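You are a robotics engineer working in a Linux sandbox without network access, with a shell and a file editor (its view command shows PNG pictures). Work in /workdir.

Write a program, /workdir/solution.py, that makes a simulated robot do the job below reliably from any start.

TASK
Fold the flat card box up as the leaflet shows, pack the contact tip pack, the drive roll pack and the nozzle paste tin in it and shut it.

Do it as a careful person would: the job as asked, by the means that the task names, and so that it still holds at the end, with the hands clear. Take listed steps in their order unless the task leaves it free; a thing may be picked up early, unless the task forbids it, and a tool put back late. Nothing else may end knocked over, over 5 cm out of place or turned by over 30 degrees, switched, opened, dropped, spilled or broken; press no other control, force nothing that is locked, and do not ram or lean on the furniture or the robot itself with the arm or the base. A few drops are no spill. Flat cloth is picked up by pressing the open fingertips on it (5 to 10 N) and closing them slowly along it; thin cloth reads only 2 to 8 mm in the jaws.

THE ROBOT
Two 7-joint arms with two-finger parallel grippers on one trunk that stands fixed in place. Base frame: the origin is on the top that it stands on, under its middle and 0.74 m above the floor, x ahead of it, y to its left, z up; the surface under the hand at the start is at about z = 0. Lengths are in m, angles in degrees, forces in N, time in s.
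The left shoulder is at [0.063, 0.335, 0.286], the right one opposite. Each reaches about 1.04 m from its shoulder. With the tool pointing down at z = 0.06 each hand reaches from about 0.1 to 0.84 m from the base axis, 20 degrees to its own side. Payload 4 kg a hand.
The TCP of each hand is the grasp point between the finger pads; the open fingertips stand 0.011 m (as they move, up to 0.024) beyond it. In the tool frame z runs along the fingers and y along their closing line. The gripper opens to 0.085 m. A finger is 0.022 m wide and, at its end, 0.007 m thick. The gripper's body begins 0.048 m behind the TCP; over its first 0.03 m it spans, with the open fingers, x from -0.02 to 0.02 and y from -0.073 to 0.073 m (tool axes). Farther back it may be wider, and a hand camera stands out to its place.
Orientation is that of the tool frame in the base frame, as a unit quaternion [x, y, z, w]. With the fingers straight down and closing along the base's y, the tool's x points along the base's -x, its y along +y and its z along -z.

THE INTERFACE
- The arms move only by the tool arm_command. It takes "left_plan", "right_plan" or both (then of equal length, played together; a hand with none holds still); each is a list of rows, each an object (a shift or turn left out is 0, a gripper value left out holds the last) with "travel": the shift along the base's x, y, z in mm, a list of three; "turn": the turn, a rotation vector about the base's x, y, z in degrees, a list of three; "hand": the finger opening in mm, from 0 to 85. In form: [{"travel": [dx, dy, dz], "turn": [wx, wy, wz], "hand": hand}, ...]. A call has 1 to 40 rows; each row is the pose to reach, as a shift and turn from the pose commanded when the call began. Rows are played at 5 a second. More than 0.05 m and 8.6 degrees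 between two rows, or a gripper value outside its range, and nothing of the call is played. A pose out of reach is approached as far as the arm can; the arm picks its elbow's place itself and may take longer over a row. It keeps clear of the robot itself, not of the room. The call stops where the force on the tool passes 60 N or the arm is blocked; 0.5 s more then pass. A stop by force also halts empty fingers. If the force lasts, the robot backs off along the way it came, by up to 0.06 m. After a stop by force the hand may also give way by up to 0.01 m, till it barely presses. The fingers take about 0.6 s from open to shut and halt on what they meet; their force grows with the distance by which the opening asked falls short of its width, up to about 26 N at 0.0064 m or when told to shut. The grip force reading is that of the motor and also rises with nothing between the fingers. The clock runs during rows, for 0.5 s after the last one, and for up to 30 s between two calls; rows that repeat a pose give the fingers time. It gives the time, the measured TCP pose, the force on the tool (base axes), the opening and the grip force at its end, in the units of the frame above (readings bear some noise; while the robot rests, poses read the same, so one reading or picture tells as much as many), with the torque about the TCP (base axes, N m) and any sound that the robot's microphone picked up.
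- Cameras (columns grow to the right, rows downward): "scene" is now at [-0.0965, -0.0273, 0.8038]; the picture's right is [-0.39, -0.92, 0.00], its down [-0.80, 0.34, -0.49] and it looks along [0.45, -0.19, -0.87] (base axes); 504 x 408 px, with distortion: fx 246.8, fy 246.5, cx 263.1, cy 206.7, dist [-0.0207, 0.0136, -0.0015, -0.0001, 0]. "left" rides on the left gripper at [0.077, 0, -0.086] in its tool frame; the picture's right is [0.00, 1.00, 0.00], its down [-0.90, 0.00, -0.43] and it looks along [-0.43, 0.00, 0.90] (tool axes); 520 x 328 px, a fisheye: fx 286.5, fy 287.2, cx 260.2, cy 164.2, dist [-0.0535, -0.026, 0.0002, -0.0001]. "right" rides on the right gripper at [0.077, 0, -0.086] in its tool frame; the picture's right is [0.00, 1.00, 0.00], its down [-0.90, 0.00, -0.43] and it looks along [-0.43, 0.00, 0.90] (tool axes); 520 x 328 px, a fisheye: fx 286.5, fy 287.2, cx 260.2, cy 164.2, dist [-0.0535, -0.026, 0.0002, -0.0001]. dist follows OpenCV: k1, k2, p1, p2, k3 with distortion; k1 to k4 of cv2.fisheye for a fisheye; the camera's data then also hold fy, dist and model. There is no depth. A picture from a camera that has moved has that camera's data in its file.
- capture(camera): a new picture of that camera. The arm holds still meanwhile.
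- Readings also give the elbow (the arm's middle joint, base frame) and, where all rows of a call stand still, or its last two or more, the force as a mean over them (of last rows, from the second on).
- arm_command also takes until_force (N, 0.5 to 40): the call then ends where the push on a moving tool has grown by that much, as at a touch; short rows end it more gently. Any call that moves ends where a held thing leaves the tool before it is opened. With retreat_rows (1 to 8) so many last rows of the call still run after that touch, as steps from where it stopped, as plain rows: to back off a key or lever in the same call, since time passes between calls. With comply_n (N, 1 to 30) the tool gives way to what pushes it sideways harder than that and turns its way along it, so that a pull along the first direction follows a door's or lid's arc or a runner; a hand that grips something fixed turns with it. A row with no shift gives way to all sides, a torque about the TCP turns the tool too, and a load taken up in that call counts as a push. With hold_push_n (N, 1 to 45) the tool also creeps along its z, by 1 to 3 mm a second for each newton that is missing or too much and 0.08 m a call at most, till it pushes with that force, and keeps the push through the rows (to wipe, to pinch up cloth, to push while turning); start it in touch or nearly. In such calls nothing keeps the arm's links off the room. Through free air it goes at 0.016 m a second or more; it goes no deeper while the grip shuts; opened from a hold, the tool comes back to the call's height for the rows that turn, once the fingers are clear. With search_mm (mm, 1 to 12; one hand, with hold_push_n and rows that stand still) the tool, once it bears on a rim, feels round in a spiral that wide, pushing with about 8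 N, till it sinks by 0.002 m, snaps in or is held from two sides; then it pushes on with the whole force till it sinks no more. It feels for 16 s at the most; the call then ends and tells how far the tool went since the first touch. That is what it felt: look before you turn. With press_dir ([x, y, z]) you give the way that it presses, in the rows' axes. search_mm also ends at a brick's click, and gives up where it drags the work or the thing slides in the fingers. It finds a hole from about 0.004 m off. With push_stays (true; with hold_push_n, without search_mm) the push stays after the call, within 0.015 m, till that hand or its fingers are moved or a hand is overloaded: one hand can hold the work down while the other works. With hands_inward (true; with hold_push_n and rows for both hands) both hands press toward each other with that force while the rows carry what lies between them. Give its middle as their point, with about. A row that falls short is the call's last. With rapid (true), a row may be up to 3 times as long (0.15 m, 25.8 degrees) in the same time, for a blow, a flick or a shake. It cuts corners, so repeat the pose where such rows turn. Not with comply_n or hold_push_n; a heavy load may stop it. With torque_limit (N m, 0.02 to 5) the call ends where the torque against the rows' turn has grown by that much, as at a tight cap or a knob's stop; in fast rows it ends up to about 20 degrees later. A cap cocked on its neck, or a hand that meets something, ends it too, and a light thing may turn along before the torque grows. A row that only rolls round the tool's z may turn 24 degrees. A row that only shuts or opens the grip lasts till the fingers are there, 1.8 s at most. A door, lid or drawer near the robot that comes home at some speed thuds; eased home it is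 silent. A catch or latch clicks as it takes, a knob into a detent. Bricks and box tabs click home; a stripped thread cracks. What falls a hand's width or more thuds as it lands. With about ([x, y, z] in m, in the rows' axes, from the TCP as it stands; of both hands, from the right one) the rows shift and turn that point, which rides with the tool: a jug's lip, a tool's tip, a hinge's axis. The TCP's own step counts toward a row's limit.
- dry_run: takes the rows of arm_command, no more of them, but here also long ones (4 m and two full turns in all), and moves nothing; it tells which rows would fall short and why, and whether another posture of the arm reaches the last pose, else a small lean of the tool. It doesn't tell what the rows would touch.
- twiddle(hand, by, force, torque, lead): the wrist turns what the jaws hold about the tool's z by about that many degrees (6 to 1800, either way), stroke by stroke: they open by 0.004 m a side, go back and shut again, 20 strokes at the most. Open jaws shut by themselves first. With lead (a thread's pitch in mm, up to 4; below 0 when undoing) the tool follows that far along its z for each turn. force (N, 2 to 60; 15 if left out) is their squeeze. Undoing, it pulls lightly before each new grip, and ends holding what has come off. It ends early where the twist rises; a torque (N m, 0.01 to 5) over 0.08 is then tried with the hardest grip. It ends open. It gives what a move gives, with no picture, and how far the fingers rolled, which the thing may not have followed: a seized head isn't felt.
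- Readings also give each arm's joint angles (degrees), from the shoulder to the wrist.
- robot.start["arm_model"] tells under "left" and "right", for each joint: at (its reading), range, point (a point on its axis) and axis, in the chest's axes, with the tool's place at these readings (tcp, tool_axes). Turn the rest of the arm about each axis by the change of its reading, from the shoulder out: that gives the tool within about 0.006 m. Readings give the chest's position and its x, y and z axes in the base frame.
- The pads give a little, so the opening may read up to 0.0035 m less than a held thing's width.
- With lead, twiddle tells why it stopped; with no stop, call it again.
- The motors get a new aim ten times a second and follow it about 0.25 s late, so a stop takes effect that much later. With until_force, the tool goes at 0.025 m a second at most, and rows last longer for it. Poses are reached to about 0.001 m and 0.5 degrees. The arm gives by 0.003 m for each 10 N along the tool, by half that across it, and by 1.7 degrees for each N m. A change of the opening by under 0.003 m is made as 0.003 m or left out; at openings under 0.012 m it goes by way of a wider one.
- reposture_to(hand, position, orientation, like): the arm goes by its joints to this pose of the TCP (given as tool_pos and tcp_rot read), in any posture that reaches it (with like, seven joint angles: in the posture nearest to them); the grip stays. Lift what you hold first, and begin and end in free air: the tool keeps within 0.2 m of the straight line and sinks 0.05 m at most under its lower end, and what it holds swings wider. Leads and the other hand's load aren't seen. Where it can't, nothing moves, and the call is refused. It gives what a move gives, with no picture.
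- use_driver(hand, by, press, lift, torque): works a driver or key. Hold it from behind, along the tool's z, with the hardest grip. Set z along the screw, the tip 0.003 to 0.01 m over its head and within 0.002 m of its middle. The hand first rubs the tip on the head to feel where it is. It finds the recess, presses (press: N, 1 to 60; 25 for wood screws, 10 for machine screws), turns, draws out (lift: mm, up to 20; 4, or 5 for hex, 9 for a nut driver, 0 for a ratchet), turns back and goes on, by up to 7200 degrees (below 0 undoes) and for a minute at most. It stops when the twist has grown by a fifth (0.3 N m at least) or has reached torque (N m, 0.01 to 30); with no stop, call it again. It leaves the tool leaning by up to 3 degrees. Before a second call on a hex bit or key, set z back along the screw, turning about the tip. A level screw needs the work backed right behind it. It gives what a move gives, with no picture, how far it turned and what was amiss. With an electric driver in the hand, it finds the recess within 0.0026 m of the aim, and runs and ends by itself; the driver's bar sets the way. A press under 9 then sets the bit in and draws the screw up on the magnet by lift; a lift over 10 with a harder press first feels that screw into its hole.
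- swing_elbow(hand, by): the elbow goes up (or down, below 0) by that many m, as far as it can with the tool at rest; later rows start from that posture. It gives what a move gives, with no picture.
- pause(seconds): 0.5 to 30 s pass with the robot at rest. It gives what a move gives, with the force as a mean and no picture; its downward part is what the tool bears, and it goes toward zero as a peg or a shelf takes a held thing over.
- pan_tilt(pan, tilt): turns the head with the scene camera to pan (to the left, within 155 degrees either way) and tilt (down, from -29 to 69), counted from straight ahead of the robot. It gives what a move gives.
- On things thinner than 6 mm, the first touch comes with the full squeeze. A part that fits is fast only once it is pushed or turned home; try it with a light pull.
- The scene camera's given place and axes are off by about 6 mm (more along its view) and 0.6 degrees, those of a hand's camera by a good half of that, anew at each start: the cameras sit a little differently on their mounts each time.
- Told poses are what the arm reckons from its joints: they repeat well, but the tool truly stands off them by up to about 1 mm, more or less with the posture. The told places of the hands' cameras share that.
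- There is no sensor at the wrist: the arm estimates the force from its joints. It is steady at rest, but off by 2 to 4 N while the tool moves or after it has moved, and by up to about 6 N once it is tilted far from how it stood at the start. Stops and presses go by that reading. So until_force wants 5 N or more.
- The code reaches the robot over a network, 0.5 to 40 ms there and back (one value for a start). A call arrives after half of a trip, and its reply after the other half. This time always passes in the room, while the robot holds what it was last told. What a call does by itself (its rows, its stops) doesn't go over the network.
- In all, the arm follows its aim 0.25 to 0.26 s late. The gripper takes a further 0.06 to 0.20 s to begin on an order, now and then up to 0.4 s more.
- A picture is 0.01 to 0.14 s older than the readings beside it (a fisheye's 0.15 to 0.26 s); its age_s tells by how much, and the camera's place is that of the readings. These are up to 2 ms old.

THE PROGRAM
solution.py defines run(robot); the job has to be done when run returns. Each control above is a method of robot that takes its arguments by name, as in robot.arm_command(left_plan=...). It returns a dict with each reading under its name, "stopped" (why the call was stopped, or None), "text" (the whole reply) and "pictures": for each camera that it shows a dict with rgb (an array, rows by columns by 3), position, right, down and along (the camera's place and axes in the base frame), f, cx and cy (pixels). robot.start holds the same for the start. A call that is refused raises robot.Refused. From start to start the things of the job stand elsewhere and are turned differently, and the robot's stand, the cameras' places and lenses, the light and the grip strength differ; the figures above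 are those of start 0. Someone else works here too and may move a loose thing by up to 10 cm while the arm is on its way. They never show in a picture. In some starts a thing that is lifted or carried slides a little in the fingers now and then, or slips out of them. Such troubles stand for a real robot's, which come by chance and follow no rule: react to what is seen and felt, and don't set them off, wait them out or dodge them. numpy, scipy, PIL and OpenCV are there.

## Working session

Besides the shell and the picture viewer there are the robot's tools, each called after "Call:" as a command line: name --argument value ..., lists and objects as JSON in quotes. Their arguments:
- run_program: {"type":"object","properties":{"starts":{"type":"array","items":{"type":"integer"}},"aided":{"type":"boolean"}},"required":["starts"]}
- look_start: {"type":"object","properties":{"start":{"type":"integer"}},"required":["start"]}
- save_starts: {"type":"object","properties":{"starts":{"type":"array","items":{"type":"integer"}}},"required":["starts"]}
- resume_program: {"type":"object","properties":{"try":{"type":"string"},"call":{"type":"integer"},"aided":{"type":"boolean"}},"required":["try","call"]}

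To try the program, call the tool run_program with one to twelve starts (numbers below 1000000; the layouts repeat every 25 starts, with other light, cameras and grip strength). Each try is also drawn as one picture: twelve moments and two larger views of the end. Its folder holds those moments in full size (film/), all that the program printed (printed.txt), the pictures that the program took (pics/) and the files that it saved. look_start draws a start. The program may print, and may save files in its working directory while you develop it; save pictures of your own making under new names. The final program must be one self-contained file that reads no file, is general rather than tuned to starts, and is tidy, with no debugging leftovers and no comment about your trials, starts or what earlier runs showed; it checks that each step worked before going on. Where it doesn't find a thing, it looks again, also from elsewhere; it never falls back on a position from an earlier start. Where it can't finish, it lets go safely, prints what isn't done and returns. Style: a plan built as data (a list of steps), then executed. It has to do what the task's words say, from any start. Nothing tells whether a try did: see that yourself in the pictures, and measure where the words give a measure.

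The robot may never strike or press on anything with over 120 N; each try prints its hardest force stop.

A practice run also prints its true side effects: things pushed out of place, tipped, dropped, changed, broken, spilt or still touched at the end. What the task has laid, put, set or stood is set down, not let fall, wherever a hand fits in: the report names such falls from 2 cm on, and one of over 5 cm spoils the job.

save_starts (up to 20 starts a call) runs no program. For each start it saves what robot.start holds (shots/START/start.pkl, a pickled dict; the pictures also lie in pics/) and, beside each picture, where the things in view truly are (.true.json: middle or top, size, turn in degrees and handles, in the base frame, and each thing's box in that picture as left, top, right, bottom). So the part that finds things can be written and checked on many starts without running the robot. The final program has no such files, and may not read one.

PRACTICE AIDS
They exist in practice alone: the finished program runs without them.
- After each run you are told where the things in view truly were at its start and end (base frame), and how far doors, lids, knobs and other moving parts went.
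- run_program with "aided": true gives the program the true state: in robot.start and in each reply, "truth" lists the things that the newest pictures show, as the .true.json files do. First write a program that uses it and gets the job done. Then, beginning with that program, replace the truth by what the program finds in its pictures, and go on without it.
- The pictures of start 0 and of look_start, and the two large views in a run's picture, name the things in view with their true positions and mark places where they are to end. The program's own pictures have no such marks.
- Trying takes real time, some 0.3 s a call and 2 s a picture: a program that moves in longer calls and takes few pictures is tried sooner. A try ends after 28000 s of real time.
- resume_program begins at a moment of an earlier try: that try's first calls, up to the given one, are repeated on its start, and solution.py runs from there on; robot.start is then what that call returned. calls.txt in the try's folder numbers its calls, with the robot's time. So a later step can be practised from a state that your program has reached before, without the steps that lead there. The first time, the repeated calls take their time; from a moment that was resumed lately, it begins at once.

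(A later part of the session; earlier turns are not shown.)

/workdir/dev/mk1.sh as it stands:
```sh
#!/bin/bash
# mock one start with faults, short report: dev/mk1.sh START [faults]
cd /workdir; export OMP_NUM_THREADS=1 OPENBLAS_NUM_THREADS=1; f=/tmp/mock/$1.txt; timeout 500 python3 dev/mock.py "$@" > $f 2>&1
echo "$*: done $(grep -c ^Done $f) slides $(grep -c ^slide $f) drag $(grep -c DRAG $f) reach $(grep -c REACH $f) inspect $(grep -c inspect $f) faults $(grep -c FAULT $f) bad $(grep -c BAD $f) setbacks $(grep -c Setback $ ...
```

```bash
cd /workdir && cat src/f2_outline.py dev/debug.py
```

```text
# ---------------------------------------------------------------- fitting the box to pictures

CREASES = list(PANELS)[1:]
CLEAR_LEAD = 3     # so many more edge points must speak for one angle than for another
CREASE_RANGES = {"ear": (-75, 135), "front": (0, 93), "top": (0, 99), "inner": (0, 108), "back": (0, 93), "lid": (0, 96)}


def ancestry(name):
    return [name] + ancestry(PANELS[name].parent) if name else []


def rim_samples(spacing):
    """Points along the outlines of the flat panels, the outlines' directions there and the panels' numbers."""
    samples = [(a + (k + 0.5) / count * (b - a), unit(b - a), number)
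               for number, panel in enumerate(PANELS.values()) for a, b in zip(panel.outline, np.roll(panel.outline, -1, 0))
               for count in [round(norm(b - a) / spacing)] for k in range(count)]
    return [np.array(column) for column in zip(*samples)]


RIM_POINTS, RIM_DIRECTIONS, RIM_PANELS = rim_samples(10)
RIM_POINTS[(RIM_POINTS[:, 1] == INNER_EDGE) & (np.abs(np.abs(RIM_POINTS[:, 0]) - 48) < 17), 1] -= TAB
RIM_CREASES = np.array([[crease in ancestry(name) for crease in CREASES] for name in PANELS])[RIM_PANELS]
COARSE_RIMS = [np.linspace(panel.outline, np.roll(panel.outline, -1, 0), 5).reshape(-1, 3) for panel in PANELS.values()]
HINGE_POINTS = np.array([PANELS[name].hinge for name in CREASES])
HINGE_AXES = np.array([np.cross(PANELS[name].out, Z) for name in CREASES])


def rotated(frames, vectors):
    return np.einsum("nij,nj->ni", frames[:, :3, :3], vectors)


def depth_behind(frames, eye, points):
    """How far beyond each point its line of sight first meets a panel."""
    normals = PANEL_PLANES[..., :3] @ np.swapaxes(frames[:, :3, :3], 1, 2)
    closing = (normals @ (points - eye).T).astype(np.float32) + 1e-6
    shares = (PANEL_PLANES[..., 3:] - normals @ (eye - frames[:, :3, 3])[..., None]).astype(np.float32) / closing
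    enter, leave = np.where(closing < 0, shares, 0).max(1), np.where(closing > 0, shares, np.inf).min(1)
    return (np.where(enter < leave, enter, np.inf).min(0) - 1) * norm(points - eye)


class Outline:
    """The edges that a box of this place and shape would show in a view."""

    def __init__(self, view, box, angles):
        self.view, self.box, eye = view, box, view.frame[:3, 3]
        self.frames = box @ np.array([frame for name, frame in panel_frames(angles).items() if name])
        points = rotated(self.frames[RIM_PANELS], RIM_POINTS) + self.frames[RIM_PANELS, :3, 3]
        samples = np.flatnonzero(view.at(view.shown, points) > 0.9)
        across = unit(np.cross(rotated(self.frames[RIM_PANELS[samples]], RIM_DIRECTIONS[samples]), points[samples] - eye))
        self.samples, self.across = np.tile(samples, 2), np.vstack([across, -across])
        facing = np.abs((self.across * self.frames[RIM_PANELS[self.samples], :3, 2]).sum(1, keepdims=True))
        self.points = points[self.samples] + CARD / 2 * facing * self.across
        self.pixel = norm(self.points - eye) / view.lens["f"]
        self.margin = 1.5 + 1.3 * self.pixel
        self.drop = depth_behind(self.frames, eye, self.points + 0.5 * self.across)
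        self.free = np.isinf(self.drop)
        beyond = (self.points + (self.margin[:, None] + 1) * self.across)[self.free]
        self.drop[self.free] = depth_behind(self.frames, eye, beyond)
        self.free = np.isinf(self.drop)

    def profiles(self, image, offsets, chosen=slice(None)):
        """What the image holds at these offsets [edge point, n] across the edges."""
        return self.view.at(image, self.points[chosen, None] + offsets[..., None] * self.across[chosen, None])

    def matches(self):
        """For each edge point, from -1 where the picture contradicts it to 1 where it shows the edge."""
        inner, outer = self.profiles(self.view.kind, self.margin[:, None] * vec(-1, 1)).T
        matches = np.where(self.free, np.minimum(inner, -outer), np.minimum(inner, 0))
        step = ~self.free & (self.drop > 8) & (self.points[:, 2] > 3 * CARD) & (inner > 0.5) & (outer > 0.5)
        contrast = np.ptp(self.profiles(self.view.shade, self.margin[step, None] * np.linspace(-1.2, 0.6, 5), step), axis=1)
        matches[step] = np.clip((contrast - 0.15) / 0.15, -0.7, 1)
        return matches

    def levers(self):
        """How far each edge point moves across itself for a unit change of the box's place, its angles and the camera's mount."""
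        camera, points, across = self.view.frame, self.points, self.across
        hinges = rotated(self.frames[1:], HINGE_POINTS) + self.frames[1:, :3, 3]
        folds = (np.cross(points[:, None] - hinges, across[:, None]) * rotated(self.frames[1:], HINGE_AXES)).sum(-1)
        return np.column_stack([across[:, :2], np.radians(np.cross(points - self.box[:3, 3], across)[:, 2]),
                                np.radians(folds) * RIM_CREASES[self.samples], -across @ camera[:3, :3],
                                -np.radians(np.cross(points - camera[:3, 3], across) @ camera[:3, :3])])

    def misses(self, reach):
        """The points of the silhouette near which card gives way to table, and how far outside them it does."""
        chosen = np.flatnonzero(self.free)
        offsets = reach[chosen, None] * np.linspace(-1, 1, 41)
        warmth = self.profiles(self.view.warmth, offsets, chosen) - 0.13
        crossing = (warmth[:, :-1] > 0) & (warmth[:, 1:] <= 0)
        share = warmth[:, :-1] / np.where(crossing, -np.diff(warmth), np.inf)
        found = np.where(crossing, offsets[:, :-1] + share * np.diff(offsets), 999)
        found = found[np.arange(len(found)), np.abs(found).argmin(1)]
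        chosen, found = chosen[found < 999], found[found < 999]
        inner, outer = self.profiles(self.view.kind, found[:, None] + self.margin[chosen, None] * vec(-1, 1), chosen).T
        clean = (inner > 0.5) & (outer < -0.5)
        return chosen[clean], found[clean]


def agreement(views, box, angles):
    return sum(Outline(view, box, angles).matches().sum() for view in views)


def silhouette_match(views, box, angles):
    """The share of the box's silhouette that is where it should be, of all that can be checked."""
    matches = np.concatenate([outline.matches()[outline.free] for outline in (Outline(view, box, angles) for view in views)])
    return (matches > 0.3).sum() / ((np.abs(matches) > 0.3).sum() + 3)


def crease_range(name):
    return CREASE_RANGES.get(name[0] if isinstance(name, tuple) else name, (0, 135))


def rough_fit(views, box, angles, creases):
    """The place nearby and the angles of these creases with which the box covers most card and least of anything else."""
    evidence = [(view.card * 1.0 - (view.table | ((np.abs(view.warmth) < 0.15) & (view.light > 0.3)))) * view.shown for view in views]

    def state(values):
        return box @ flat_pose(*values[:3]), {**angles, **dict(zip(creases, values[3:]))}

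    def misfit(values):
        place, shape = state(values)
        rims = [apply(place @ frame, rim) for frame, rim in zip(list(panel_frames(shape).values())[1:], COARSE_RIMS)]
        return -sum(image[view.covered(rims)].sum() for view, image in zip(views, evidence))

    bounds = [(-40, 40), (-40, 40), (-12, 12), *map(crease_range, creases)]
    return state(optimize.differential_evolution(misfit, bounds, popsize=5, maxiter=30, tol=0, polish=False, seed=0).x)


def scan_crease(views, box, angles, name, reach):
    """The angle of one crease that agrees best with the views, and by how much it beats clearly different ones.

    The angle given stands unless the views speak against it."""
    low, high = crease_range(name)
    trials = np.arange(low, high + 1, 3.)
    trials = trials[np.abs(trials - angles[name]) <= reach]
    scores = ndimage.gaussian_filter1d([agreement(views, box, {**angles, name: angle}) for angle in trials], 0.6, mode="nearest")
    chances = scores - CLEAR_LEAD * np.minimum(np.abs(trials - angles[name]) / 15, 1)
    off = np.abs(trials - trials[chances.argmax()])
    return (np.average(trials[off < 7], weights=np.exp((chances[off < 7] - chances.max()) / 3)),
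            scores[off < 7].max() - scores[off > 13].max(initial=-99))


def small_move(change):
    return pose(change[:3], Rotation.from_rotvec(np.radians(change[3:])).as_matrix())


@dataclass
class Fit:
    match: float
    box: np.ndarray
    angles: dict
    spread: np.ndarray
    change: np.ndarray


class Tracker:
    """An iterated Kalman filter for the box's place, its crease angles and how the cameras sit on their mounts."""
    MOUNT_ERRORS = {"scene": (6, 0.6), "left": (3, 0.35), "right": (3, 0.35)}
    PICTURE_ERRORS = np.repeat((0.6, 0.1), 3)
    BOX = 3 + len(CREASES)

    def __init__(self, scene):
        self.scene = scene
        self.cameras = {name: Camera(self.BOX + 6 * k + np.arange(6)) for k, name in enumerate(self.MOUNT_ERRORS)}
        self.spread = np.diag(np.r_[np.full(self.BOX, 0.1), np.repeat(list(self.MOUNT_ERRORS.values()), 3)] ** 2)

    def widened(self, shift, yaw, creases):
        """The spread, with more doubt about the box's place and about some creases."""
        errors = np.r_[shift, shift, yaw, [creases.get(name, 0) for name in CREASES]]
        return self.spread + np.diag(np.pad(errors, (0, len(self.spread) - self.BOX)) ** 2)

    def settle(self, name, angle, error):
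        k = 3 + CREASES.index(name)
        self.spread[k], self.spread[:, k] = 0, 0
        self.scene.angles[name], self.spread[k, k] = angle, error ** 2

    def place_error(self):
        return np.sqrt(np.diag(self.spread)[:3] @ vec(1, 1, 4))

    def fit(self, views, first_box, first_angles, first_spread):
        """Fits all to the silhouettes, from a first guess."""
        size, box, angles = len(first_spread), first_box, first_angles
        prior = linalg.block_diag(first_spread, np.diag(np.tile(self.PICTURE_ERRORS, len(views)) ** 2))
        spread, change = prior, np.zeros(len(prior))
        for narrowing in (1, 0.7, 0.45, 0.25, 0.1, 0, 0):
            information = np.linalg.inv(prior)
            pull = -information @ change
            for k, view in enumerate(views):
                outline, columns = Outline(view, box, angles), np.r_[:self.BOX, view.camera.columns, size + 6 * k + np.arange(6)]
                levers = np.zeros((len(outline.points), len(prior)))
                levers[:, columns] = outline.levers()[:, np.r_[:self.BOX + 6, -6:0]]
                unsure = np.sqrt(((levers @ (spread + narrowing ** 2 * prior)) * levers).sum(1))
                chosen, misses = outline.misses(outline.margin + 2.5 * unsure)
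                levers, noise = levers[chosen], np.hypot(0.5, 0.3 * outline.pixel[chosen])
                weights = 1 / (noise ** 2 * (1 + len(chosen) / 25) * (1 + (misses / (1.5 * noise + unsure[chosen])) ** 2) ** 2)
                information = information + levers.T * weights @ levers
                pull += levers.T @ (weights * misses)
            spread = np.linalg.inv(information)
            change += spread @ pull
            box = shifted(first_box @ flat_pose(0, 0, change[2]), [*change[:2], 0])
            angles = {name: first_angles.get(name, 0) + step for name, step in zip(CREASES, change[3:])}
            for view, own in zip(views, change[size:].reshape(-1, 6)):
                view.trim = small_move(change[view.camera.columns] + own)
        match = silhouette_match(views, box, angles)
        for view in views:
            view.trim = np.eye(4)
        log_fit(self, match, change)
        return Fit(match, box, angles, spread[:size, :size], change)

    def adopt(self, fit):
        self.scene.box, self.scene.angles, self.spread = fit.box, fit.angles, fit.spread
        for camera in self.cameras.values():
            camera.mount = camera.mount @ small_move(fit.change[camera.columns])


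# ---------------------------------------------------------------- DEVELOPMENT ONLY
import time, json, pickle
np.set_printoptions(precision=1,suppress=True,linewidth=150)
def log(*a): print(*a)
def cpu(): return f'cpu {time.process_time():.0f}'
MOCK=False; VERBOSE=False; RIG=None
def log_reply(rig,o):
    if not MOCK:
        with open('contact.txt','a') as f:
            for h in HANDS: f.write(json.dumps(dict(h=h,t=o['clock'],aim=rig.aim[h].round(4).tolist(),m=rig.measured(h).round(4).tolist(),F=list(o[h+'_contact_force']),T=list(o[h+'_torque']),q=list(o[h+'_joint angles']),w=o[h+'_gripper_width'],stop=o['stopped']))+'\n')
    for l in o['text'].split('\n'):
        k=l.split(':')[0]
        if k in('clock','chest position','chest axes','head pan, tilt') or k.startswith(('left_','right_')) or 'joints allow' in k or 'as much as was asked' in l or not l: continue
        print('   !',o['clock'],l[:170])
def log_stride(rig,h,q):
    d=np.array(rig.reading[h+'_joint angles'])-q
    if np.abs(d).max()>12 or VERBOSE: print('  stride',h,rig.reading['clock'],np.round(q),'off',np.round(d))
def log_fit(tr,match,change): tr.match=match
def log_bear(rig,h,further,force):
    if VERBOSE: print('     bear',round(further,1),'want',force,'felt',-rig.force(h))
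TN={'front wall':'front','wall top':'top','inner wall':'inner','back wall':'back','lid':'lid','lid flap':'flap'}
for _n,_s in(('right',1),('left',-1)):
    TN[_n+' side']=('side',_s); TN[_n+' lid wing']=('wing',_s); TN[_n+' front ear']=('ear',_s,-1); TN[_n+' back ear']=('ear',_s,1)
def short(k): return k if isinstance(k,str) else 'RL'[k[1]<0]+('' if len(k)<3 else 'bf'[k[2]<0])+k[0]
def read_truth(T):
    out=dict(angles={},items={})
    for t in T:
        if 'centre' not in t: continue
        n=t['name']; f=flat_pose(t['centre'][0]*1000,t['centre'][1]*1000,t.get('yaw',0))
        if 'now' in t: out['angles'][TN[n[14:]]]=t['now']
        elif n=='flat card box':
            tilt=t['tilt']; out['tilt']=tilt; out['box']=f@flat_pose(0,-WALL_Y*(1-cos_sin(tilt)[0]),0)
        elif n=='leaflet': out['leaflet']=f
        elif n in ITEMS: out['items'][n]=f; out[n]=t
    return out
def peek(tag,only=('back','lid','flap','wing')):
    if MOCK: return
    T=read_truth(RIG.robot.capture(camera='left').get('truth',[])+RIG.robot.capture(camera='right').get('truth',[]))
    print('  peek',tag,' '.join(sorted(f'{short(k)}={v:.0f}' for k,v in T['angles'].items() if any(o in short(k) for o in only))),*[RIG.force(h) for h in HANDS])
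_print=print
def print(*a,**k):
    if MOCK: return _print(*a,**k)
    with open('log.txt','a') as f: _print(*a,file=f)
    if LOUD or str(a[0]).startswith(('Setback','Traceback','Once more')) or (str(a[0]).startswith('Not done') and not SAID): _print(*a)
    if str(a[0]).startswith('Not done'): SAID.append(1)
LOUD=False; SAID=[]
def save_state(cell,plan):
    e=cell.eyes
    with open(MOCK+'.pkl' if MOCK else 'states.pkl','ab') as f: pickle.dump(dict(clock=cell.rig.reading['clock'],scene=cell.scene.__dict__,shape=cell.shape,packed=cell.packed,plan=[[str(s) for s in st] for st in plan],
        eyes={k:getattr(e,k,None) for k in('loose','unseen','lost','handled')},spread=hasattr(e,'tracker') and e.tracker.spread,cams=hasattr(e,'tracker') and {k:c.__dict__ for k,c in e.tracker.cameras.items()},first=len(cell.first_looks)),f)
def restore(robot,folder):
    global LOUD; LOUD=True
    S=[]
    with open('/workdir/runs/'+folder+'/states.pkl','rb') as f:
        while True:
            try: S.append(pickle.load(f))
            except EOFError: break
    s=[s for s in S if s['clock']<=robot.start['clock']+.05][-1]; cell=Cell(robot); cell.scene.__dict__.update(s['scene']); cell.shape,cell.packed=s['shape'],s['packed']
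    cell.eyes.__dict__.update(s['eyes']); cell.eyes.tracker.spread=s['spread']; cell.first_looks=[]; cell.eyes.panorama=[None]
    for k,c in s['cams'].items(): cell.eyes.tracker.cameras[k].__dict__.update(c)
    names=sum(s['plan'],[]); plan=[[x for x in st if str(x) in names] for st in make_plan()]
    return cell,[st for st in plan if st]
_run=run
def run(robot):
    try: _run(robot)
    except Exception:
        import traceback; print('Traceback '+' | '.join(l.strip() for l in traceback.format_exc().split('\n') if l.strip() and not set(l.strip())<=set('~^'))[-420:])
TRUTH=dict(angles={},items={}); FRESH=[]; LOOK=[0]
def log_picture(eyes,camera,reply):
    global RIG; RIG=eyes.rig; t=reply.get('truth',[]); FRESH.extend(t)
    if MOCK: return
    pic=dict(reply['pictures'][camera]); pic['rgb']=cv2.imencode('.png',pic['rgb'])[1]; e=eyes
    with open('looks.pkl','ab') as f:
        pickle.dump(dict(n=LOOK[0],cam=camera,pic=pic,truth=t,reading={k:v for k,v in e.rig.reading.items() if k not in('pictures','truth','text','arm_model')},scene=e.scene.__dict__,
            eyes={k:getattr(e,k) for k in('loose','unseen')},spread=e.tracker.spread,cams={k:c.__dict__ for k,c in e.tracker.cameras.items()}),f)
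def log_leads(eyes,leads,fit): eyes.leads=leads; eyes.tracker.match=fit.match
def fresh_truth():
    T=read_truth(FRESH); TRUTH['angles'].update(T['angles']); TRUTH['items'].update(T['items']); return T
def log_box(eyes,tag):
    T=fresh_truth(); sc=eyes.scene; out=[]; FRESH.clear()
    if 'box' in T and sc.box is not None: out.append(f"err {unapply(T['box'],sc.box[:3,3])[:2]} {wrap(yaw_of(sc.box)-yaw_of(T['box'])):.1f}"+(f" TILT {T['tilt']}" if T['tilt']>2 else ''))
    for k in CREASES:
        a=sc.angles.get(k,0); t=T['angles'].get(k)
        if k in eyes.leads or (t is not None and abs(a-t)>5): out.append(f"{short(k)} {a:.0f}"+('' if t is None else f"({t:.0f})"+'!'*int(abs(a-t)>8))+(f" c{eyes.leads[k]:.0f}" if k in eyes.leads else '')+'?'*(k in eyes.unseen))
    log(f"  look {LOOK[0]} t{eyes.rig.reading['clock']:.0f} {'LOST ' if eyes.lost else ''}{tag} m{eyes.tracker.match:.2f} sd{eyes.tracker.place_error():.1f}",*out); LOOK[0]+=1
def log_items(eyes,found):
    fresh_truth(); T=TRUTH
    if found: log('  items',LOOK[0],*[n[:3]+(f" {apart(f,T['items'][n])[0]:.1f}/{0 if ITEMS[n].round else (yaw_of(f)-yaw_of(T['items'][n])+90)%180-90:.0f}" if n in T['items'] else f' {f[:2,3]}') for n,f in found.items()])
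    if found: LOOK[0]+=1
```

```bash
cd /workdir && cat runs/071_start24/log.txt | cut -c1-220; cat dev/allmock.sh
```

```text
  items 0 con 85.3/-36 dri 1119.8/9 noz 12.8/0
  look 1 t15 4x1 m0.98 sd5.7 err [-2.6 -1.6] -0.3
  look 2 t37 1x1 m0.97 sd3.3 err [ 1.7 -1.7] 0.2
  look 3 t48 1x1 m0.97 sd1.3 err [ 1.1 -1.1] 0.1
  look 4 t64 1x1 m0.98 sd1.9 err [ 1.6 -0.9] 0.1
  stride right 69.3 [ 26.  -3.  -0. 130.   4.  63. -58.] off [-12.   0. -12.  -0.  -0.  -0.   1.]
  look 5 t76 1x1 m0.98 sd1.3 err [-0.3 -1.1] 0.1
  items 6 con 18.7/3 dri 1.8/4 noz 5.0/0
choice raise the right side 0.86 left [153.5  30.    3. ] [ 0.  0. -1.] hold [-50.   30.    7.5] [ 0.   0.6 -0.8]
  look 7 t92 1x1 m0.97 sd1.3 err [ 0.5 -0.9] 0.0
   tip up 0 off -2.6 table -0.1 top force 11.3
  look 8 t109 1x1 m0.97 sd1.6 err [ 0.9 -0.4] 0.2 Rside 30(30) c32
   overfold [ 4.   6.5 10.9] [-2.3 -0.6 -1.3]
  look 9 t127 1x1 m0.98 sd1.4 err [ 0.5 -0.3] 0.2 Rside 90(91) c18 Rbear -38(-37) c6 Rfear -39(-37) c0?
Done: raise the right side 126.8 cpu 9
slide left 0.92 [-44. -22.] 36 pinch
  look 10 t150 1x1 m0.98 sd1.2 err [ 1.5 -0.3] 0.2 Rfear -36(-37) c12
  look 11 t159 1x1 m0.90 sd1.4 err [ 0.9 -1.6] 0.1
choice raise the left side 0.82 right [-153.5    0.     3. ] [ 0.   0.2 -1. ] hold [25.   0.   7.8] [-0.4  0.  -0.9]
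  look 12 t183 1x1 m0.92 sd1.0 err [-0.  -1.4] 0.0
   tip up 0 off -2.2 table -0.2 top force 10.5
  look 13 t199 1x4 m0.87 sd1.5 err [ 0.1 -1.4] -0.1 Lside 32(31) c22
   overfold [ 2.3 -2.  13.3] [-2.2  0.3 -2.1]
  look 14 t225 1x4 m0.88 sd1.1 err [-0.1 -1. ] -0.0 Lside 91(92) c52 Lbear -38(-39) c6 Lfear -41(-39) c15
Done: raise the left side 225.3 cpu 34
choice fold the left front ear in 0.73 right [-140.5 -115.3   12. ] [ 0.3  0.  -1. ] hold [25.  45.   5.3] [-0.2  0.  -1. ]
  look 15 t253 1x1 m0.96 sd0.9 err [ 0.6 -0.6] -0.1
  look 16 t278 1x1 m0.95 sd0.9 err [ 0.2 -0.9] -0.2 Lfear 92(92) c18
Done: fold the left front ear in 277.6 cpu 36
choice fold the right front ear in 0.66 left [ 140.5 -115.3   12. ] [-0.3  0.  -1. ] hold [-25.   45.    7.8] [ 0.3  0.3 -0.9]
  look 17 t294 1x1 m0.95 sd0.9 err [ 0.2 -0.4] -0.3
  look 18 t317 1x1 m0.96 sd1.0 err [0.7 0.1] -0.0 Rfear 94(92) c16
Done: fold the right front ear in 317.4 cpu 38
slide right 0.8 [-88. -44.] 36 pinch
  look 19 t328 1x1 m0.94 sd1.1 err [0.2 0.6] -0.2
  look 20 t338 1x1 m0.91 sd1.2 err [-0.8 -0.1] -0.2
slide right 0.83 [1.2 1.2] 36 pinch
  look 21 t343 1x1 m0.94 sd1.1 err [-0.   0.1] -0.1
  look 22 t352 1x1 m0.97 sd1.2 err [-0.5 -0.1] 0.3
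choice fold the right back ear in 0.76 right [140.5 115.3  16.3] [-0.3 -0.4 -0.9] hold [  0.  -45.    6.1] [ 0.   0.4 -0.9]
  look 23 t363 1x1 m0.98 sd0.9 err [-0.3 -0.7] 0.1
  look 24 t387 1x1 m0.98 sd1.0 err [-1.1 -0.5] 0.2 Rbear 91(92) c11
Done: fold the right back ear in 387.4 cpu 43
slide right 0.92 [ 22. -44.] -27 pinch
  look 25 t404 1x1 m0.97 sd1.0 err [-0.8  0.5] 0.3
  look 26 t413 1x1 m0.97 sd1.2 err [0.8 0.2] -0.0
choice fold the left back ear in 0.91 right [-140.5  115.3   12. ] [ 0.3  0.  -1. ] hold [0.  0.  7.8] [-0.3  0.3 -0.9]
  look 27 t432 1x1 m0.97 sd0.9 err [ 0.  -0.3] -0.0
  look 28 t456 1x1 m0.98 sd0.9 err [-0.2 -1. ] 0.1 Lbear 93(94) c5
Done: fold the left back ear in 456.1 cpu 47
slide right 0.69 [110. -22.] 45 pinch
  look 29 t470 1x1 m0.94 sd1.1 err [0.4 0.2] 0.1
  look 30 t478 1x1 m0.96 sd1.2 err [-0.   0.5] 0.0
slide left 0.87 [ -0.3 -92.6] 27 pinch
  look 31 t491 1x1 m0.98 sd1.1 err [-0.8 -0.9] 0.1
  look 32 t501 1x1 m0.98 sd1.2 err [-1.7 -0.1] -0.0
choice roll the front wall over the ears and lock it 0.78 left [ -15. -202.    3.] [ 0.2  0.  -1. ] hold [ 0.  45.   7.5] [-0.  -0.6 -0.8]
  look 33 t514 1x1 m0.98 sd0.8 err [-1.2  0.1] 0.2
   tip up 0 off -3.1 table -0.2 top force 5.6
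  look 34 t531 1x1 m0.97 sd0.9 err [0.2 0.1] 0.1 front 3(-0) c65 top 0(29)! c51 inner 33(6)! c46
  peek wall up Lside=90 Rside=91 front=32 inner=14 top=58 [-1.6  1.   0.1] [ 0.5 -1.4 35.2]
  peek rolled Lside=90 Rside=91 front=90 inner=60 top=98 [ 3.2 -3.7  5.2] [ 0.4 -1.  35.1]
   ! 549.4 heard: click, click
   lock 7 9.7 [0.2 2.2 8.7]  click, click
  look 35 t554 1x1 m0.96 sd0.9 err [-0.2  0. ] 0.2 front 87(90) c232 top 86(82) c11 inner 99(97) c26 Lfear 95(90)
Done: roll the front wall over the ears and lock it 554.0 cpu 52
choice bend the lid's flap up as a handle 0.82 right [  0. 332.   3.] [ 0.2  0.  -1. ] hold [  0.  170.    7.8] [ 0.   0.4 -0.9]
  look 36 t567 1x1 m0.98 sd0.9 err [-0.4 -0.4] 0.1
   tip up 0 off -2.4 table -0.2 top force 9.8
  look 37 t583 1x1 m0.93 sd1.0 err [-0.7 -0.6] 0.0 flap 33(32) c36
   overfold [ 2.5 -2.1  1.9] [ 0.7 -0.2  0.1]
  look 38 t600 1x1 m0.98 sd1.0 err [-1.3 -0. ] 0.0 flap 57(57) c29
Done: bend the lid's flap up as a handle 600.0 cpu 55
slide left 0.92 [ 0. 22.] -9 pinch
  look 39 t615 1x1 m0.98 sd1.0 err [-1.7 -0.1] 0.1
  look 40 t624 1x1 m0.98 sd1.1 err [-1.3 -0.6] 0.0
choice fold the back wall up and lay the lid back 0.87 right [  0. 332.   3.] [ 0.  0. -1.] hold [0.  0.  7.8] [-0.3  0.3 -0.9]
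  look 41 t634 1x1 m0.98 sd0.8 err [-1.1 -0.3] 0.0
  peek gripped back=0 flap=89 lid=1 [ 1.4  4.2 34.3] [ 0.2 -1.8  1.2]
  peek upright back=91 flap=-21 lid=21 [ 1.2  4.1 34.3] [ 4.9 -4.  -8.7]
  look 42 t657 1x1 m0.98 sd0.9 err [-1.2  0.1] 0.0 back 6(6) c94 lid 12(11) c60 flap 33(35) c22
Done: fold the back wall up and lay the lid back 656.6 cpu 60
choice fold the lid's left wing 0.82 right [-141.  200.    3.] [ 0.  0. -1.] hold [ 50.  185.   10.1] [ 0.   0.6 -0.8]
  look 43 t677 1x1 m0.98 sd0.9 err [-1.1  0.3] 0.1
   tip up 0 off -3.2 table -0.1 top force 11.0
  look 44 t694 1x1 m0.89 sd1.0 err [-2.2 -0.7] -0.1 TILT 12 back -0(6) lid 0(6) Lwing 33(31) c-172?
   overfold [ 2.1 -1.5  5.8] [-0.3 -0.3  0.2]
  look 45 t713 1x1 m0.97 sd1.1 err [-1.2 -0.1] 0.1 Lwing 93(92) c-44?
   inspect Lwing
  look 46 t729 1x1 m0.97 sd0.9 err [-1.1 -0.3] 0.1 Lwing 93(92) c35
Done: fold the lid's left wing 728.8 cpu 63
choice fold the lid's flap 0.78 right [  0. 332.   3.] [ 0.  0. -1.] hold [  0.  170.   10.1] [ 0.   0.6 -0.8]
  look 47 t739 1x1 m0.97 sd1.0 err [-1.1 -0.6] 0.1
   overfold [ 2.9 -0.7  3.1] [-0.5 -0.6 -0.5]
  look 48 t760 1x1 m0.97 sd1.0 err [-1.1 -0.3] 0.1 flap 70(70) c18
Done: fold the lid's flap 760.3 cpu 65
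slide left 0.92 [-22.  22.] 27 pinch
  look 49 t772 1x1 m0.98 sd1.0 err [-1.6 -0.6] 0.1
  look 50 t781 1x1 m0.96 sd1.1 err [-1.1 -0.7] 0.2
choice fold the lid's right wing 0.85 right [141. 200.   3.] [ 0.  0. -1.] hold [-25.  185.    7.8] [ 0.3  0.3 -0.9]
  look 51 t796 1x1 m0.95 sd0.9 err [-1.3 -0.5] 0.1
   tip up 0 off -1.1 table -0.2 top force 11.1
  look 52 t812 LOST 1x4 m0.68 sd3.6 err [-0.6 -1.7] 0.1 TILT 14 Rwing 28(32) c-213?
Setback: the box is not where it was
  look 53 t848 4x1 m0.97 sd2.0 err [-1.2  0.4] -0.3 Rwing 34 c8
  look 54 t854 1x1 m0.97 sd1.2 err [-1.9  0.9] -0.2
Setback: it did not work out to fold the lid's right wing
choice fold the lid's right wing 0.85 right [141. 200.   3.] [ 0.  0. -1.] hold [-25.  185.    7.8] [ 0.3  0.3 -0.9]
  look 55 t863 1x1 m0.95 sd0.9 err [-1.8  0.3] -0.3
   overfold [-0.7  0.   6.4] [-0.8  0.2 -0.4]
  look 56 t884 1x1 m0.96 sd0.9 err [-1.3 -0.2] 0.3 Rwing 94(94) c21
Done: fold the lid's right wing 884.4 cpu 78
choice pack the contact tip pack 0.71 right [ 451.  -618.5    7.5] [-0.2  0.4 -0.9]
  items 57 con 0.4/-2
  look 58 t910 1x1 m0.97 sd1.0 err [-0.4 -0.2] 0.5
   placed 42.0 [1.  0.  1.9] [ 0.1  0.3 -0.4]
  look 59 t918 1x1 m0.98 sd0.9 err [-0.4  0.9] 0.3
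   in box [-29.9 -25.1] 89
Done: pack the contact tip pack 919.3 cpu 79
slide left 0.92 [ 22. 110.] -72 pinch
  look 60 t935 1x1 m0.97 sd1.0 err [-0.8  0.4] 0.2
  look 61 t944 1x1 m0.98 sd1.1 err [-0.5 -1.5] 0.2
choice pack the drive roll pack 0.85 right [ 421.6 -559.6    5.3] [-0.1 -0.1 -1. ]
  items 62 dri 1.1/0
  look 63 t966 1x1 m0.97 sd1.0 err [-0.4 -0.2] 0.4
   placed 40.0 [ 1.  -0.5  2.1] [-0.5  0.1  0. ]
  look 64 t974 1x1 m0.97 sd1.0 err [-0.3 -0.2] 0.5
   in box [ 29.6 -16.1] -90
Done: pack the drive roll pack 975.7 cpu 82
choice pack the nozzle paste tin 1.01 right [ 551.3 -559.     3. ] [ 0.  0. -1.]
  items 65 noz 1.2/0
  look 66 t998 1x1 m0.97 sd1.0 err [-1.3  0.5] 0.3
   placed 49.6 [2.  0.  2.9] [ 0.3  0.6 -0.4]
  look 67 t1006 1x1 m0.94 sd1.1 err [-1.4  0.5] 0.2 lid 17(11)
   in box [-24.9  37.3] -152
Done: pack the nozzle paste tin 1007.9 cpu 83
choice shut the lid and tuck it in 0.8 right [  0.  299.6  21.7] [ 0.2  0.  -1. ] hold [ -0.  -81.   55.5] [-0.2  0.4 -0.9]
  look 68 t1021 1x1 m0.98 sd0.9 err [-1.2 -0.2] 0.4
  peek lifted Lwing=92 Rwing=94 back=56 flap=71 lid=31 [-0.3  3.1  9.7] [-0.3 -1.3  2. ]
  peek slid Lwing=92 Rwing=94 back=55 flap=71 lid=29 [-0.1  3.1  9.6] [-0.3 -0.6  1.9]
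  peek swung Lwing=92 Rwing=94 back=90 flap=71 lid=39 [-0.1  3.   9.5] [-1.2 -2.   1.1]
  peek over Lwing=92 Rwing=94 back=90 flap=71 lid=53 [0.1 3.1 9.8] [-0.8 -1.1  2.4]
  peek tucked Lwing=92 Rwing=94 back=90 flap=100 lid=62 [2.6 1.2 1.3] [-0.8  0.1  2.2]
  peek in Lwing=92 Rwing=94 back=90 flap=105 lid=79 [2.9 2.7 0. ] [-1.2 -2.2  7.7]
  peek let go Lwing=92 Rwing=94 back=90 flap=96 lid=81 [ 2.5  0.3 -0.1] [ 0.6 -1.6  3.1]
  peek home Lwing=92 Rwing=94 back=90 flap=89 lid=92 [ 2.4  0.2 -0.4] [0.5 0.5 5.1]
  look 69 t1059 1x1 m0.98 sd0.8 err [-0.6  0.4] 0.3 back 88(88) c213 lid 96(92) c92 flap 88(88) c0?
Done: shut the lid and tuck it in 1059.2 cpu 85
#!/bin/bash
# dev/allmock.sh "STARTS" [faults]
S=${1:-$(seq 0 24)}; shift; echo $S | tr ' ' '\n' | xargs -P2 -I{} /workdir/dev/mk1.sh {} "$@"
```

```bash
cd /workdir && cat src/d_plan.py
```

```text
# ---------------------------------------------------------------- choosing postures and routes

@dataclass
class Way:
    """One way for a hand to do something: the poses that it passes, in the frame of the thing."""
    poses: np.ndarray
    opening: float = 0
    cost: float = 0
    detail: dict = field(default_factory=dict)
    hand: str = None
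    joints: np.ndarray = None
    merit: float = -9


def rate(hand, ways, frame, scene):
    """Those of the ways that the hand can take, best first, each with its posture and merit."""
    poses = frame @ np.array([way.poses for way in ways])
    opening = np.array([way.opening for way in ways], float)[:, None]
    span = norm(poses[..., :3, 3] - WRIST_TO_TIP * poses[..., :3, 2] - SHOULDER[hand])
    kept = np.flatnonzero((span.min(1) > 255) & (span.max(1) < 722))
    if not len(kept):
        return []
    room = (scene.distance(hand_balls(poses[kept], opening[kept])) - HAND_BALLS[:, 3]).min((1, 2))
    tips = poses[kept][..., :3, 3]
    room = np.minimum(room, np.where(tips[..., 2] < 2 * CARD, scene.inset(tips) - 10, np.inf).min(1))
    kept, room = kept[room > 6], room[room > 6]
    if not len(kept):
        return []
    joints, elbow, spare = inverse(hand, poses[kept])
    for k in range(1, joints.shape[1]):
        flipped = np.abs(joints[:, k, :, 0, 4] - joints[:, k - 1, :, 0, 4]) > 90
        joints[:, k] = np.where(flipped[..., None, None], joints[:, k, :, ::-1], joints[:, k])
    margin = (np.minimum(joints - JOINT_LOW, JOINT_HIGH - joints) * vec(1, 1, 1, 3, 1, 1, 1)).min((1, 4))
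    jump = np.abs(np.diff(joints[..., :5], axis=1, prepend=joints[:, :1, ..., :5])).max((1, 4))
    jump = np.maximum(jump, np.abs(np.diff(joints[..., 6], axis=1, prepend=joints[:, :1, ..., 6])).max(1) - 90)
    arm_room = (scene.distance(arm_balls(hand, poses[kept][:, :, None], elbow)) - ARM_RADIUS).min((1, 3))
    slack = np.minimum(np.minimum(margin / 25, (75 - jump) / 30), arm_room[..., None] / 40)
    slack = np.minimum(slack, np.minimum(np.minimum(room / 22, spare.min(1) / 45), 1)[:, None, None])
    twist = np.abs(joints[..., 4]).max(1)
    merit = np.where(slack > 0.28, slack - np.abs(SWIVELS)[:, None] / 250 - twist / 900, -9).reshape(len(kept), -1)
    joints = joints.reshape(joints.shape[:2] + (-1, 7))
    rated = [replace(ways[index], hand=hand, joints=joints[k, :, merit[k].argmax()], merit=merit[k].max() - ways[index].cost)
             for k, index in enumerate(kept) if merit[k].max() > -9]
    return sorted(rated, key=lambda way: -way.merit)


def best_single(ways, frame, scene, hands=HANDS):
    rated = [way for hand in hands for way in rate(hand, ways, frame, scene)[:1]]
    return max(rated, key=lambda way: way.merit, default=None)


@dataclass
class Choice:
    work: Way = None
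    hold: Way = None
    merit: float = -9


def best_pair(works, holds, frame, scene):
    """The best working way and holding way that are in line and leave room for each other."""
    best = Choice()
    holds = list(compress(holds, scene.inset(apply(frame, np.array([way.poses[1][:3, 3] for way in holds]))) > 40))
    for hand in HANDS if holds else ():
        workers = rate(hand, works, frame, scene)[:12]
        holders = rate(OTHER[hand], holds, frame, scene) if workers and workers[0].merit > best.merit else []
        if not holders:
            continue
        waiting, held = [body_balls(OTHER[hand], np.array([way.joints[k] for way in holders]), 0) for k in (0, -1)]
        spots, merits = np.array([way.poses[1][:3, 3] for way in holders]), np.array([way.merit for way in holders])
        for work in workers:
            aside = np.abs(unapply(work.detail["frame"], spots)[:, 1]) if "frame" in work.detail else 0 * merits
            fit = np.flatnonzero((aside < 16) & (merits + 0.1 > best.merit))[:120]
            if work.merit > best.merit and len(fit):
                bodies = body_balls(hand, work.joints, work.opening)
                gap = np.minimum(body_gap(bodies, held[fit]).min(0), body_gap(bodies[:1], waiting[fit])[0])
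                merit = np.minimum(np.minimum(work.merit, merits[fit] + 0.1), gap / 30) + 0.05 * (merits[fit] - 1)
                merit[gap < 9] = -9
                if merit.max() > best.merit:
                    best = Choice(work, holders[fit[merit.argmax()]], merit.max())
    return best


GOOD, FAIR = 0.42, 0.08
FOOTING = np.array([(-45, -40, 0), (45, -40, 0), (-45, 50, 0), (45, 50, 0), (0, 95, 0)], float)


@dataclass
class Job:
    """A piece of work on the box: its ways, the holds that go with it and the shapes that the box takes."""
    works: list
    holds: list
    states: list
    footing: np.ndarray = field(default_factory=lambda: FOOTING)
    hands: tuple = HANDS
    moves_with_box: bool = True

    @cached_property
    def card(self):
        return np.unique(np.vstack([card_points(angles, 20) for angles in self.states]).round(), axis=0)

    def choose(self, box, scene):
        raised = self.card[self.card[:, 2] > CARD]
        if scene.distance(apply(box, raised)).min() < 5 or scene.inset(apply(box, self.footing)).min() < 0:
            return Choice()
        if self.holds:
            return best_pair(self.works, self.holds, box, scene)
        work = best_single(self.works, box, scene, self.hands)
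        return Choice(work, None, work.merit) if work else Choice()


def find_slide(start, goal, grips, scene):
    """The best way to slide the box straight from one place to another by one of the grips, if there is one."""
    distance, angle = apart(start, goal)
    frames = np.array([between(start, goal, share) for share in np.linspace(0, 1, int(distance / 12 + angle / 3) + 2)])
    room = scene.distance(placed(frames, card_points(scene.angles)), card=True)
    inset = scene.inset(placed(frames, FOOTING)).min(1)
    if (room < np.minimum(room[0] - 2, 5)).any() or inset.min() < min(inset[0] - 2, 8):
        return None
    keys = [between(start, goal, share) for share in np.linspace(0, 1, int(angle / 30 + distance / 120) + 3)]
    ways = [replace(grip, poses=np.array([keys[0] @ grip.poses[0]] + [key @ grip.poses[1] for key in keys]
                                         + [keys[-1] @ grip.poses[0]]), detail={"grip": grip.poses[1], "goal": goal})
            for grip in grips]
    best = best_single(ways, np.eye(4), scene)
    return best if best and best.merit > FAIR else None


class Stations:
    """The places before the trunk to which the box could be slid, on a grid of x, y and yaw around where it lies."""
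    PITCH = 15
    # A rough hand: x, distance behind the tip and radius of its balls; the last is the wrist.
    BALLS = np.array([(0, 30, 16), (0, 110, 52), (66, 150, 42), (0, WRIST_TO_TIP, 54)])

    def __init__(self, scene, grips, turning):
        self.scene, self.grips = scene, grips
        self.corner = shifted(scene.bench, -scene.bench[:3, :2] @ (scene.bench_half + 90))
        cells = np.mgrid[tuple(slice(0, size, self.PITCH) for size in (*(2 * scene.bench_half + 180), 380))]
        self.field = scene.distance(apply(self.corner, np.moveaxis(cells, 0, -1)), card=True)
        steps = np.arange(-550, 551, 22)
        frames = grid_frames(scene.box, steps, steps, np.arange(0, 360 if turning else 1, 9))
        self.shape, self.frames = frames.shape[:3], frames.reshape(-1, 4, 4)
        self.start = np.ravel_multi_index((len(steps) // 2, len(steps) // 2, 0), self.shape)

        inset = scene.inset(placed(self.frames, FOOTING)).min(1)
        nodes = np.flatnonzero((inset >= min(inset[self.start] - 1, 10)) & (self.frames[:, 0, 3] >= min(scene.box[0, 3] - 20, 100)))
        room = self.room(nodes, card_points(scene.angles, 30))
        away = norm(np.array(np.unravel_index(nodes, self.shape)[:2]).T - len(steps) // 2)
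        free = room >= np.minimum(room[nodes == self.start][0] - 1 + 3 * np.maximum(away - 2, 0), 6)
        nodes, room = nodes[free], room[free]
        movable = np.max([self.promise(hand, grips, nodes) for hand in HANDS], 0) > 0.25
        toll = np.full(len(self.frames), np.inf)
        toll[nodes[movable]] = 1 + np.clip((30 - room[movable]) / 10, 0, 3)
        self.effort = np.full(len(self.frames), np.inf)
        self.effort[self.start] = 0
        for _ in range(90):
            nearest = ndimage.minimum_filter(self.effort.reshape(self.shape), 3, mode=("nearest", "nearest", "wrap"))
            self.effort = np.minimum(self.effort, nearest.ravel() + toll)

    def gaps(self, points):
        cells = np.moveaxis(unapply(self.corner, points), -1, 0) / self.PITCH
        return ndimage.map_coordinates(self.field, cells, order=1, mode="nearest")

    def room(self, nodes, points):
        return np.concatenate([self.gaps(placed(self.frames[part], points)).min(1)
                               for part in np.array_split(nodes, len(nodes) // 2000 + 1)])

    def promise(self, hand, ways, nodes):
        """A quick guess at the merit of the hand's best way at each of the nodes."""
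        best = np.zeros(len(nodes))
        for index in np.random.default_rng(0).permutation(len(ways))[:14]:
            way = ways[index]
            balls = placed(way.poses[1::2], np.column_stack([self.BALLS[:, 0], 0 * self.BALLS[:, 0], -self.BALLS[:, 1]]))
            span = norm(placed(self.frames[nodes], balls[:, -1]) - SHOULDER[hand])
            merit = np.minimum(np.minimum(span.min(1) - 250, 735 - span.max(1)) / 45, 1) - way.cost
            better = np.flatnonzero(merit > best)
            room = self.gaps(placed(self.frames[nodes[better]], balls.reshape(-1, 3))) - np.tile(self.BALLS[:, 2], len(balls))
            best[better] = np.maximum(best[better], np.minimum(merit[better], room.min(1) / 22))
        return best

    def prospect(self, job, nodes):
        """The same for a whole job."""
        merit = np.zeros(len(nodes))
        able = np.flatnonzero(self.scene.inset(placed(self.frames[nodes], np.vstack([FOOTING, job.footing]))).min(1) > 8)
        able = able[self.room(nodes[able], job.card[job.card[:, 2] > CARD][::7]) > 8]
        for hand in job.hands:
            work = self.promise(hand, job.works, nodes[able])
            fit, work = able[work > 0], work[work > 0]
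            hold = self.promise(OTHER[hand], job.holds, nodes[fit]) if job.holds else 1
            merit[fit] = np.maximum(merit[fit], np.minimum(work, hold + 0.15))
        return np.minimum(merit, 0.8)

    def slides(self, node):
        """Straight slides that lead to the node, if there are any."""
        path, moves = [node], np.array(list(product((0, -1, 1), repeat=3)))
        while path[-1] != self.start:
            around = np.ravel_multi_index((np.unravel_index(path[-1], self.shape) + moves).T, self.shape, ("clip", "clip", "wrap"))
            path.append(around[self.effort[around].argmin()])
        slides, done = [], len(path) - 1
        while done > 0:
            for ahead in np.unique(np.linspace(0, done - 1, 8).astype(int)):
                slide = find_slide(self.frames[path[done]], self.frames[path[ahead]], self.grips, self.scene)
                if slide:
                    break
            else:
                return None
            slides, done = slides + [slide], ahead
        return slides

    def find(self, jobs, later, least, margin):
        """Slides to a place with that margin round the walls, where one of the jobs has more than the least merit."""
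        nodes, card = np.flatnonzero(np.isfinite(self.effort)), card_points(self.scene.angles, 30)
        room = self.room(nodes, np.vstack([card[card[:, 2] > CARD], 60 * Z]))
        prospects = np.array([self.prospect(job, nodes) for job in jobs])
        kept = (prospects.max(0) > 0.2) & (room > margin)
        if not kept.any():
            return None
        nodes, prospects = nodes[kept], prospects[:, kept]
        rank = (prospects.max(0) + prospects.sum(0) + 0.5 * sum(self.prospect(job, nodes) for job in later)
                + np.minimum(room[kept], 45) / 80 - self.effort[nodes] / 40)
        cells, best = np.array(np.unravel_index(nodes, self.shape)).T, None
        for attempt in range(70):
            k = rank.argmax()
            merit = max(jobs[j].choose(self.frames[nodes[k]], self.scene).merit for j in np.argsort(-prospects[:, k])[:2])
            slides = self.slides(nodes[k]) if merit > least else None
            if slides:
                best, least = slides, merit + 0.05
            if best and (least > GOOD + 0.15 or (least > GOOD and attempt > 20)):
                break
            rank -= 0.5 * (np.abs(cells - cells[k]).max(1) <= 1) + 0.1 * (np.abs(cells - cells[k]).max(1) <= 3)
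            rank[k] = -np.inf
        return best


class Router:
    """Finds joint-space routes for one arm through free air."""
    WEIGHTS = vec(1, 1, 1, 1, .5, .6, .3)
    rng = np.random.default_rng(0)

    def __init__(self, hand, scene, opening, other_body, caution):
        self.hand, self.scene, self.opening, self.other_body, self.caution = hand, scene, opening, other_body, caution

    def room(self, joints):
        balls = body_balls(self.hand, joints, self.opening)
        gaps = np.minimum(self.scene.distance(balls), balls[..., 2])
        if self.scene.box is not None:
            low = balls[..., 2] < 330
            gaps[low] = np.minimum(gaps[low], self.scene.box_distance(balls[low]))
        own = norm(balls[:, :-12, None] - balls[:, None, -4:]).min(-1) - ARM_RADIUS
        gaps[:, :-12] = np.minimum(gaps[:, :-12], own)
        return np.minimum((gaps - BALL_RADII).min(-1), body_gap(balls, self.other_body[None])[:, 0] - self.caution)

    def advance(self, first, last):
        """The postures on the way while there is ample room, or as much as at an end of the route that is near."""
        samples = np.linspace(first, last, int(np.abs(last - first).max() / 2.5) + 2)
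        wanted = np.min([least + 0.8 * np.abs(samples - end).max(-1) for end, least in self.ends], 0)
        free = self.room(samples) >= np.minimum(wanted, 30)
        return samples if free.all() else samples[:max(free.argmin() - 1, 1)]

    def clear(self, first, last):
        return np.array_equal(self.advance(first, last)[-1], last)

    def guess(self, near, toward):
        """A posture to try: one that lifts the hand from near where it is, or any between the two, roughly."""
        if self.rng.random() < 0.5:
            guess = near + self.rng.random(7) * (toward - near) + self.rng.normal(0, 30, 7)
        else:
            joints = near + self.rng.uniform(0, 0.7) * (self.rng.random() < 0.5) * (toward - near)
            target = shifted(forward(self.hand, joints)[0], self.rng.normal(0, 60, 3) + self.rng.uniform(30, 260) * Z)
            guess = nearest_posture(self.hand, target @ pose(np.zeros(3), turn(self.rng.normal(size=3), self.rng.uniform(0, 25))), joints)
        return np.clip(guess, JOINT_LOW + 8, JOINT_HIGH - 8)

    def route(self, start, goal, attempts):
        """Grows a tree of routes from either end till they meet."""
        self.ends = list(zip((start, goal), self.room(np.array([start, goal])) - 3))
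        if body_gap(body_balls(self.hand, goal[None], self.opening), self.other_body[None]).min() < 3:
            return None
        if self.clear(start, goal):
            return [start, goal]
        trees = ([[start]], [[goal]])
        for attempt in range(attempts):
            mine, theirs = trees[attempt % 2], trees[1 - attempt % 2]
            aim, branches = self.guess(mine[self.rng.integers(len(mine))][-1], theirs[0][0]), []
            for tree in (mine, theirs):
                branch = tree[norm((np.array([branch[-1] for branch in tree]) - aim) * self.WEIGHTS).argmin()]
                way = self.advance(branch[-1], aim)
                if len(way) < 2:
                    break
                aim = way[-1]
                tree.append(branch + [aim])
                branches.append(tree[-1])
            if len(branches) == 2 and np.array_equal(branches[0][-1], aim):
                return self.shortened((branches[0] + branches[1][-2::-1])[::1 - 2 * (attempt % 2)])
        return None

    def shortened(self, route):
        for _ in range(40):
            first, last = np.sort(self.rng.uniform(0, len(route) - 1, 2))
            a, b = [route[int(at)] + at % 1 * (route[int(at) + 1] - route[int(at)]) for at in (first, last)]
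            if int(first) < int(last) and self.clear(a, b):
                route = route[:int(first) + 1] + [a, b] + route[int(last) + 1:]
        kept, at = route[:1], 0
        while at < len(route) - 1:
            at = next(k for k in range(len(route) - 1, at, -1) if k == at + 1 or self.clear(route[at], route[k]))
            kept.append(route[at])
        return kept

    def strides(self, route):
        """The route in strides so short that the tool keeps near the straight line of each."""
        stops = []
        for a, b in zip(route, route[1:]):
            tips = forward(self.hand, np.linspace(a, b, 9))[0][:, :3, 3]
            bow = rod_distance(tips, tips[0], tips[-1] + 1e-3, 0).max()
            if bow > 90 or tips[:, 2].min() < tips[[0, -1], 2].min() - 25 or np.abs(b - a).max() > 120:
                stops += self.strides([a, (a + b) / 2, b])
            else:
                stops.append(b)
        return stops
```

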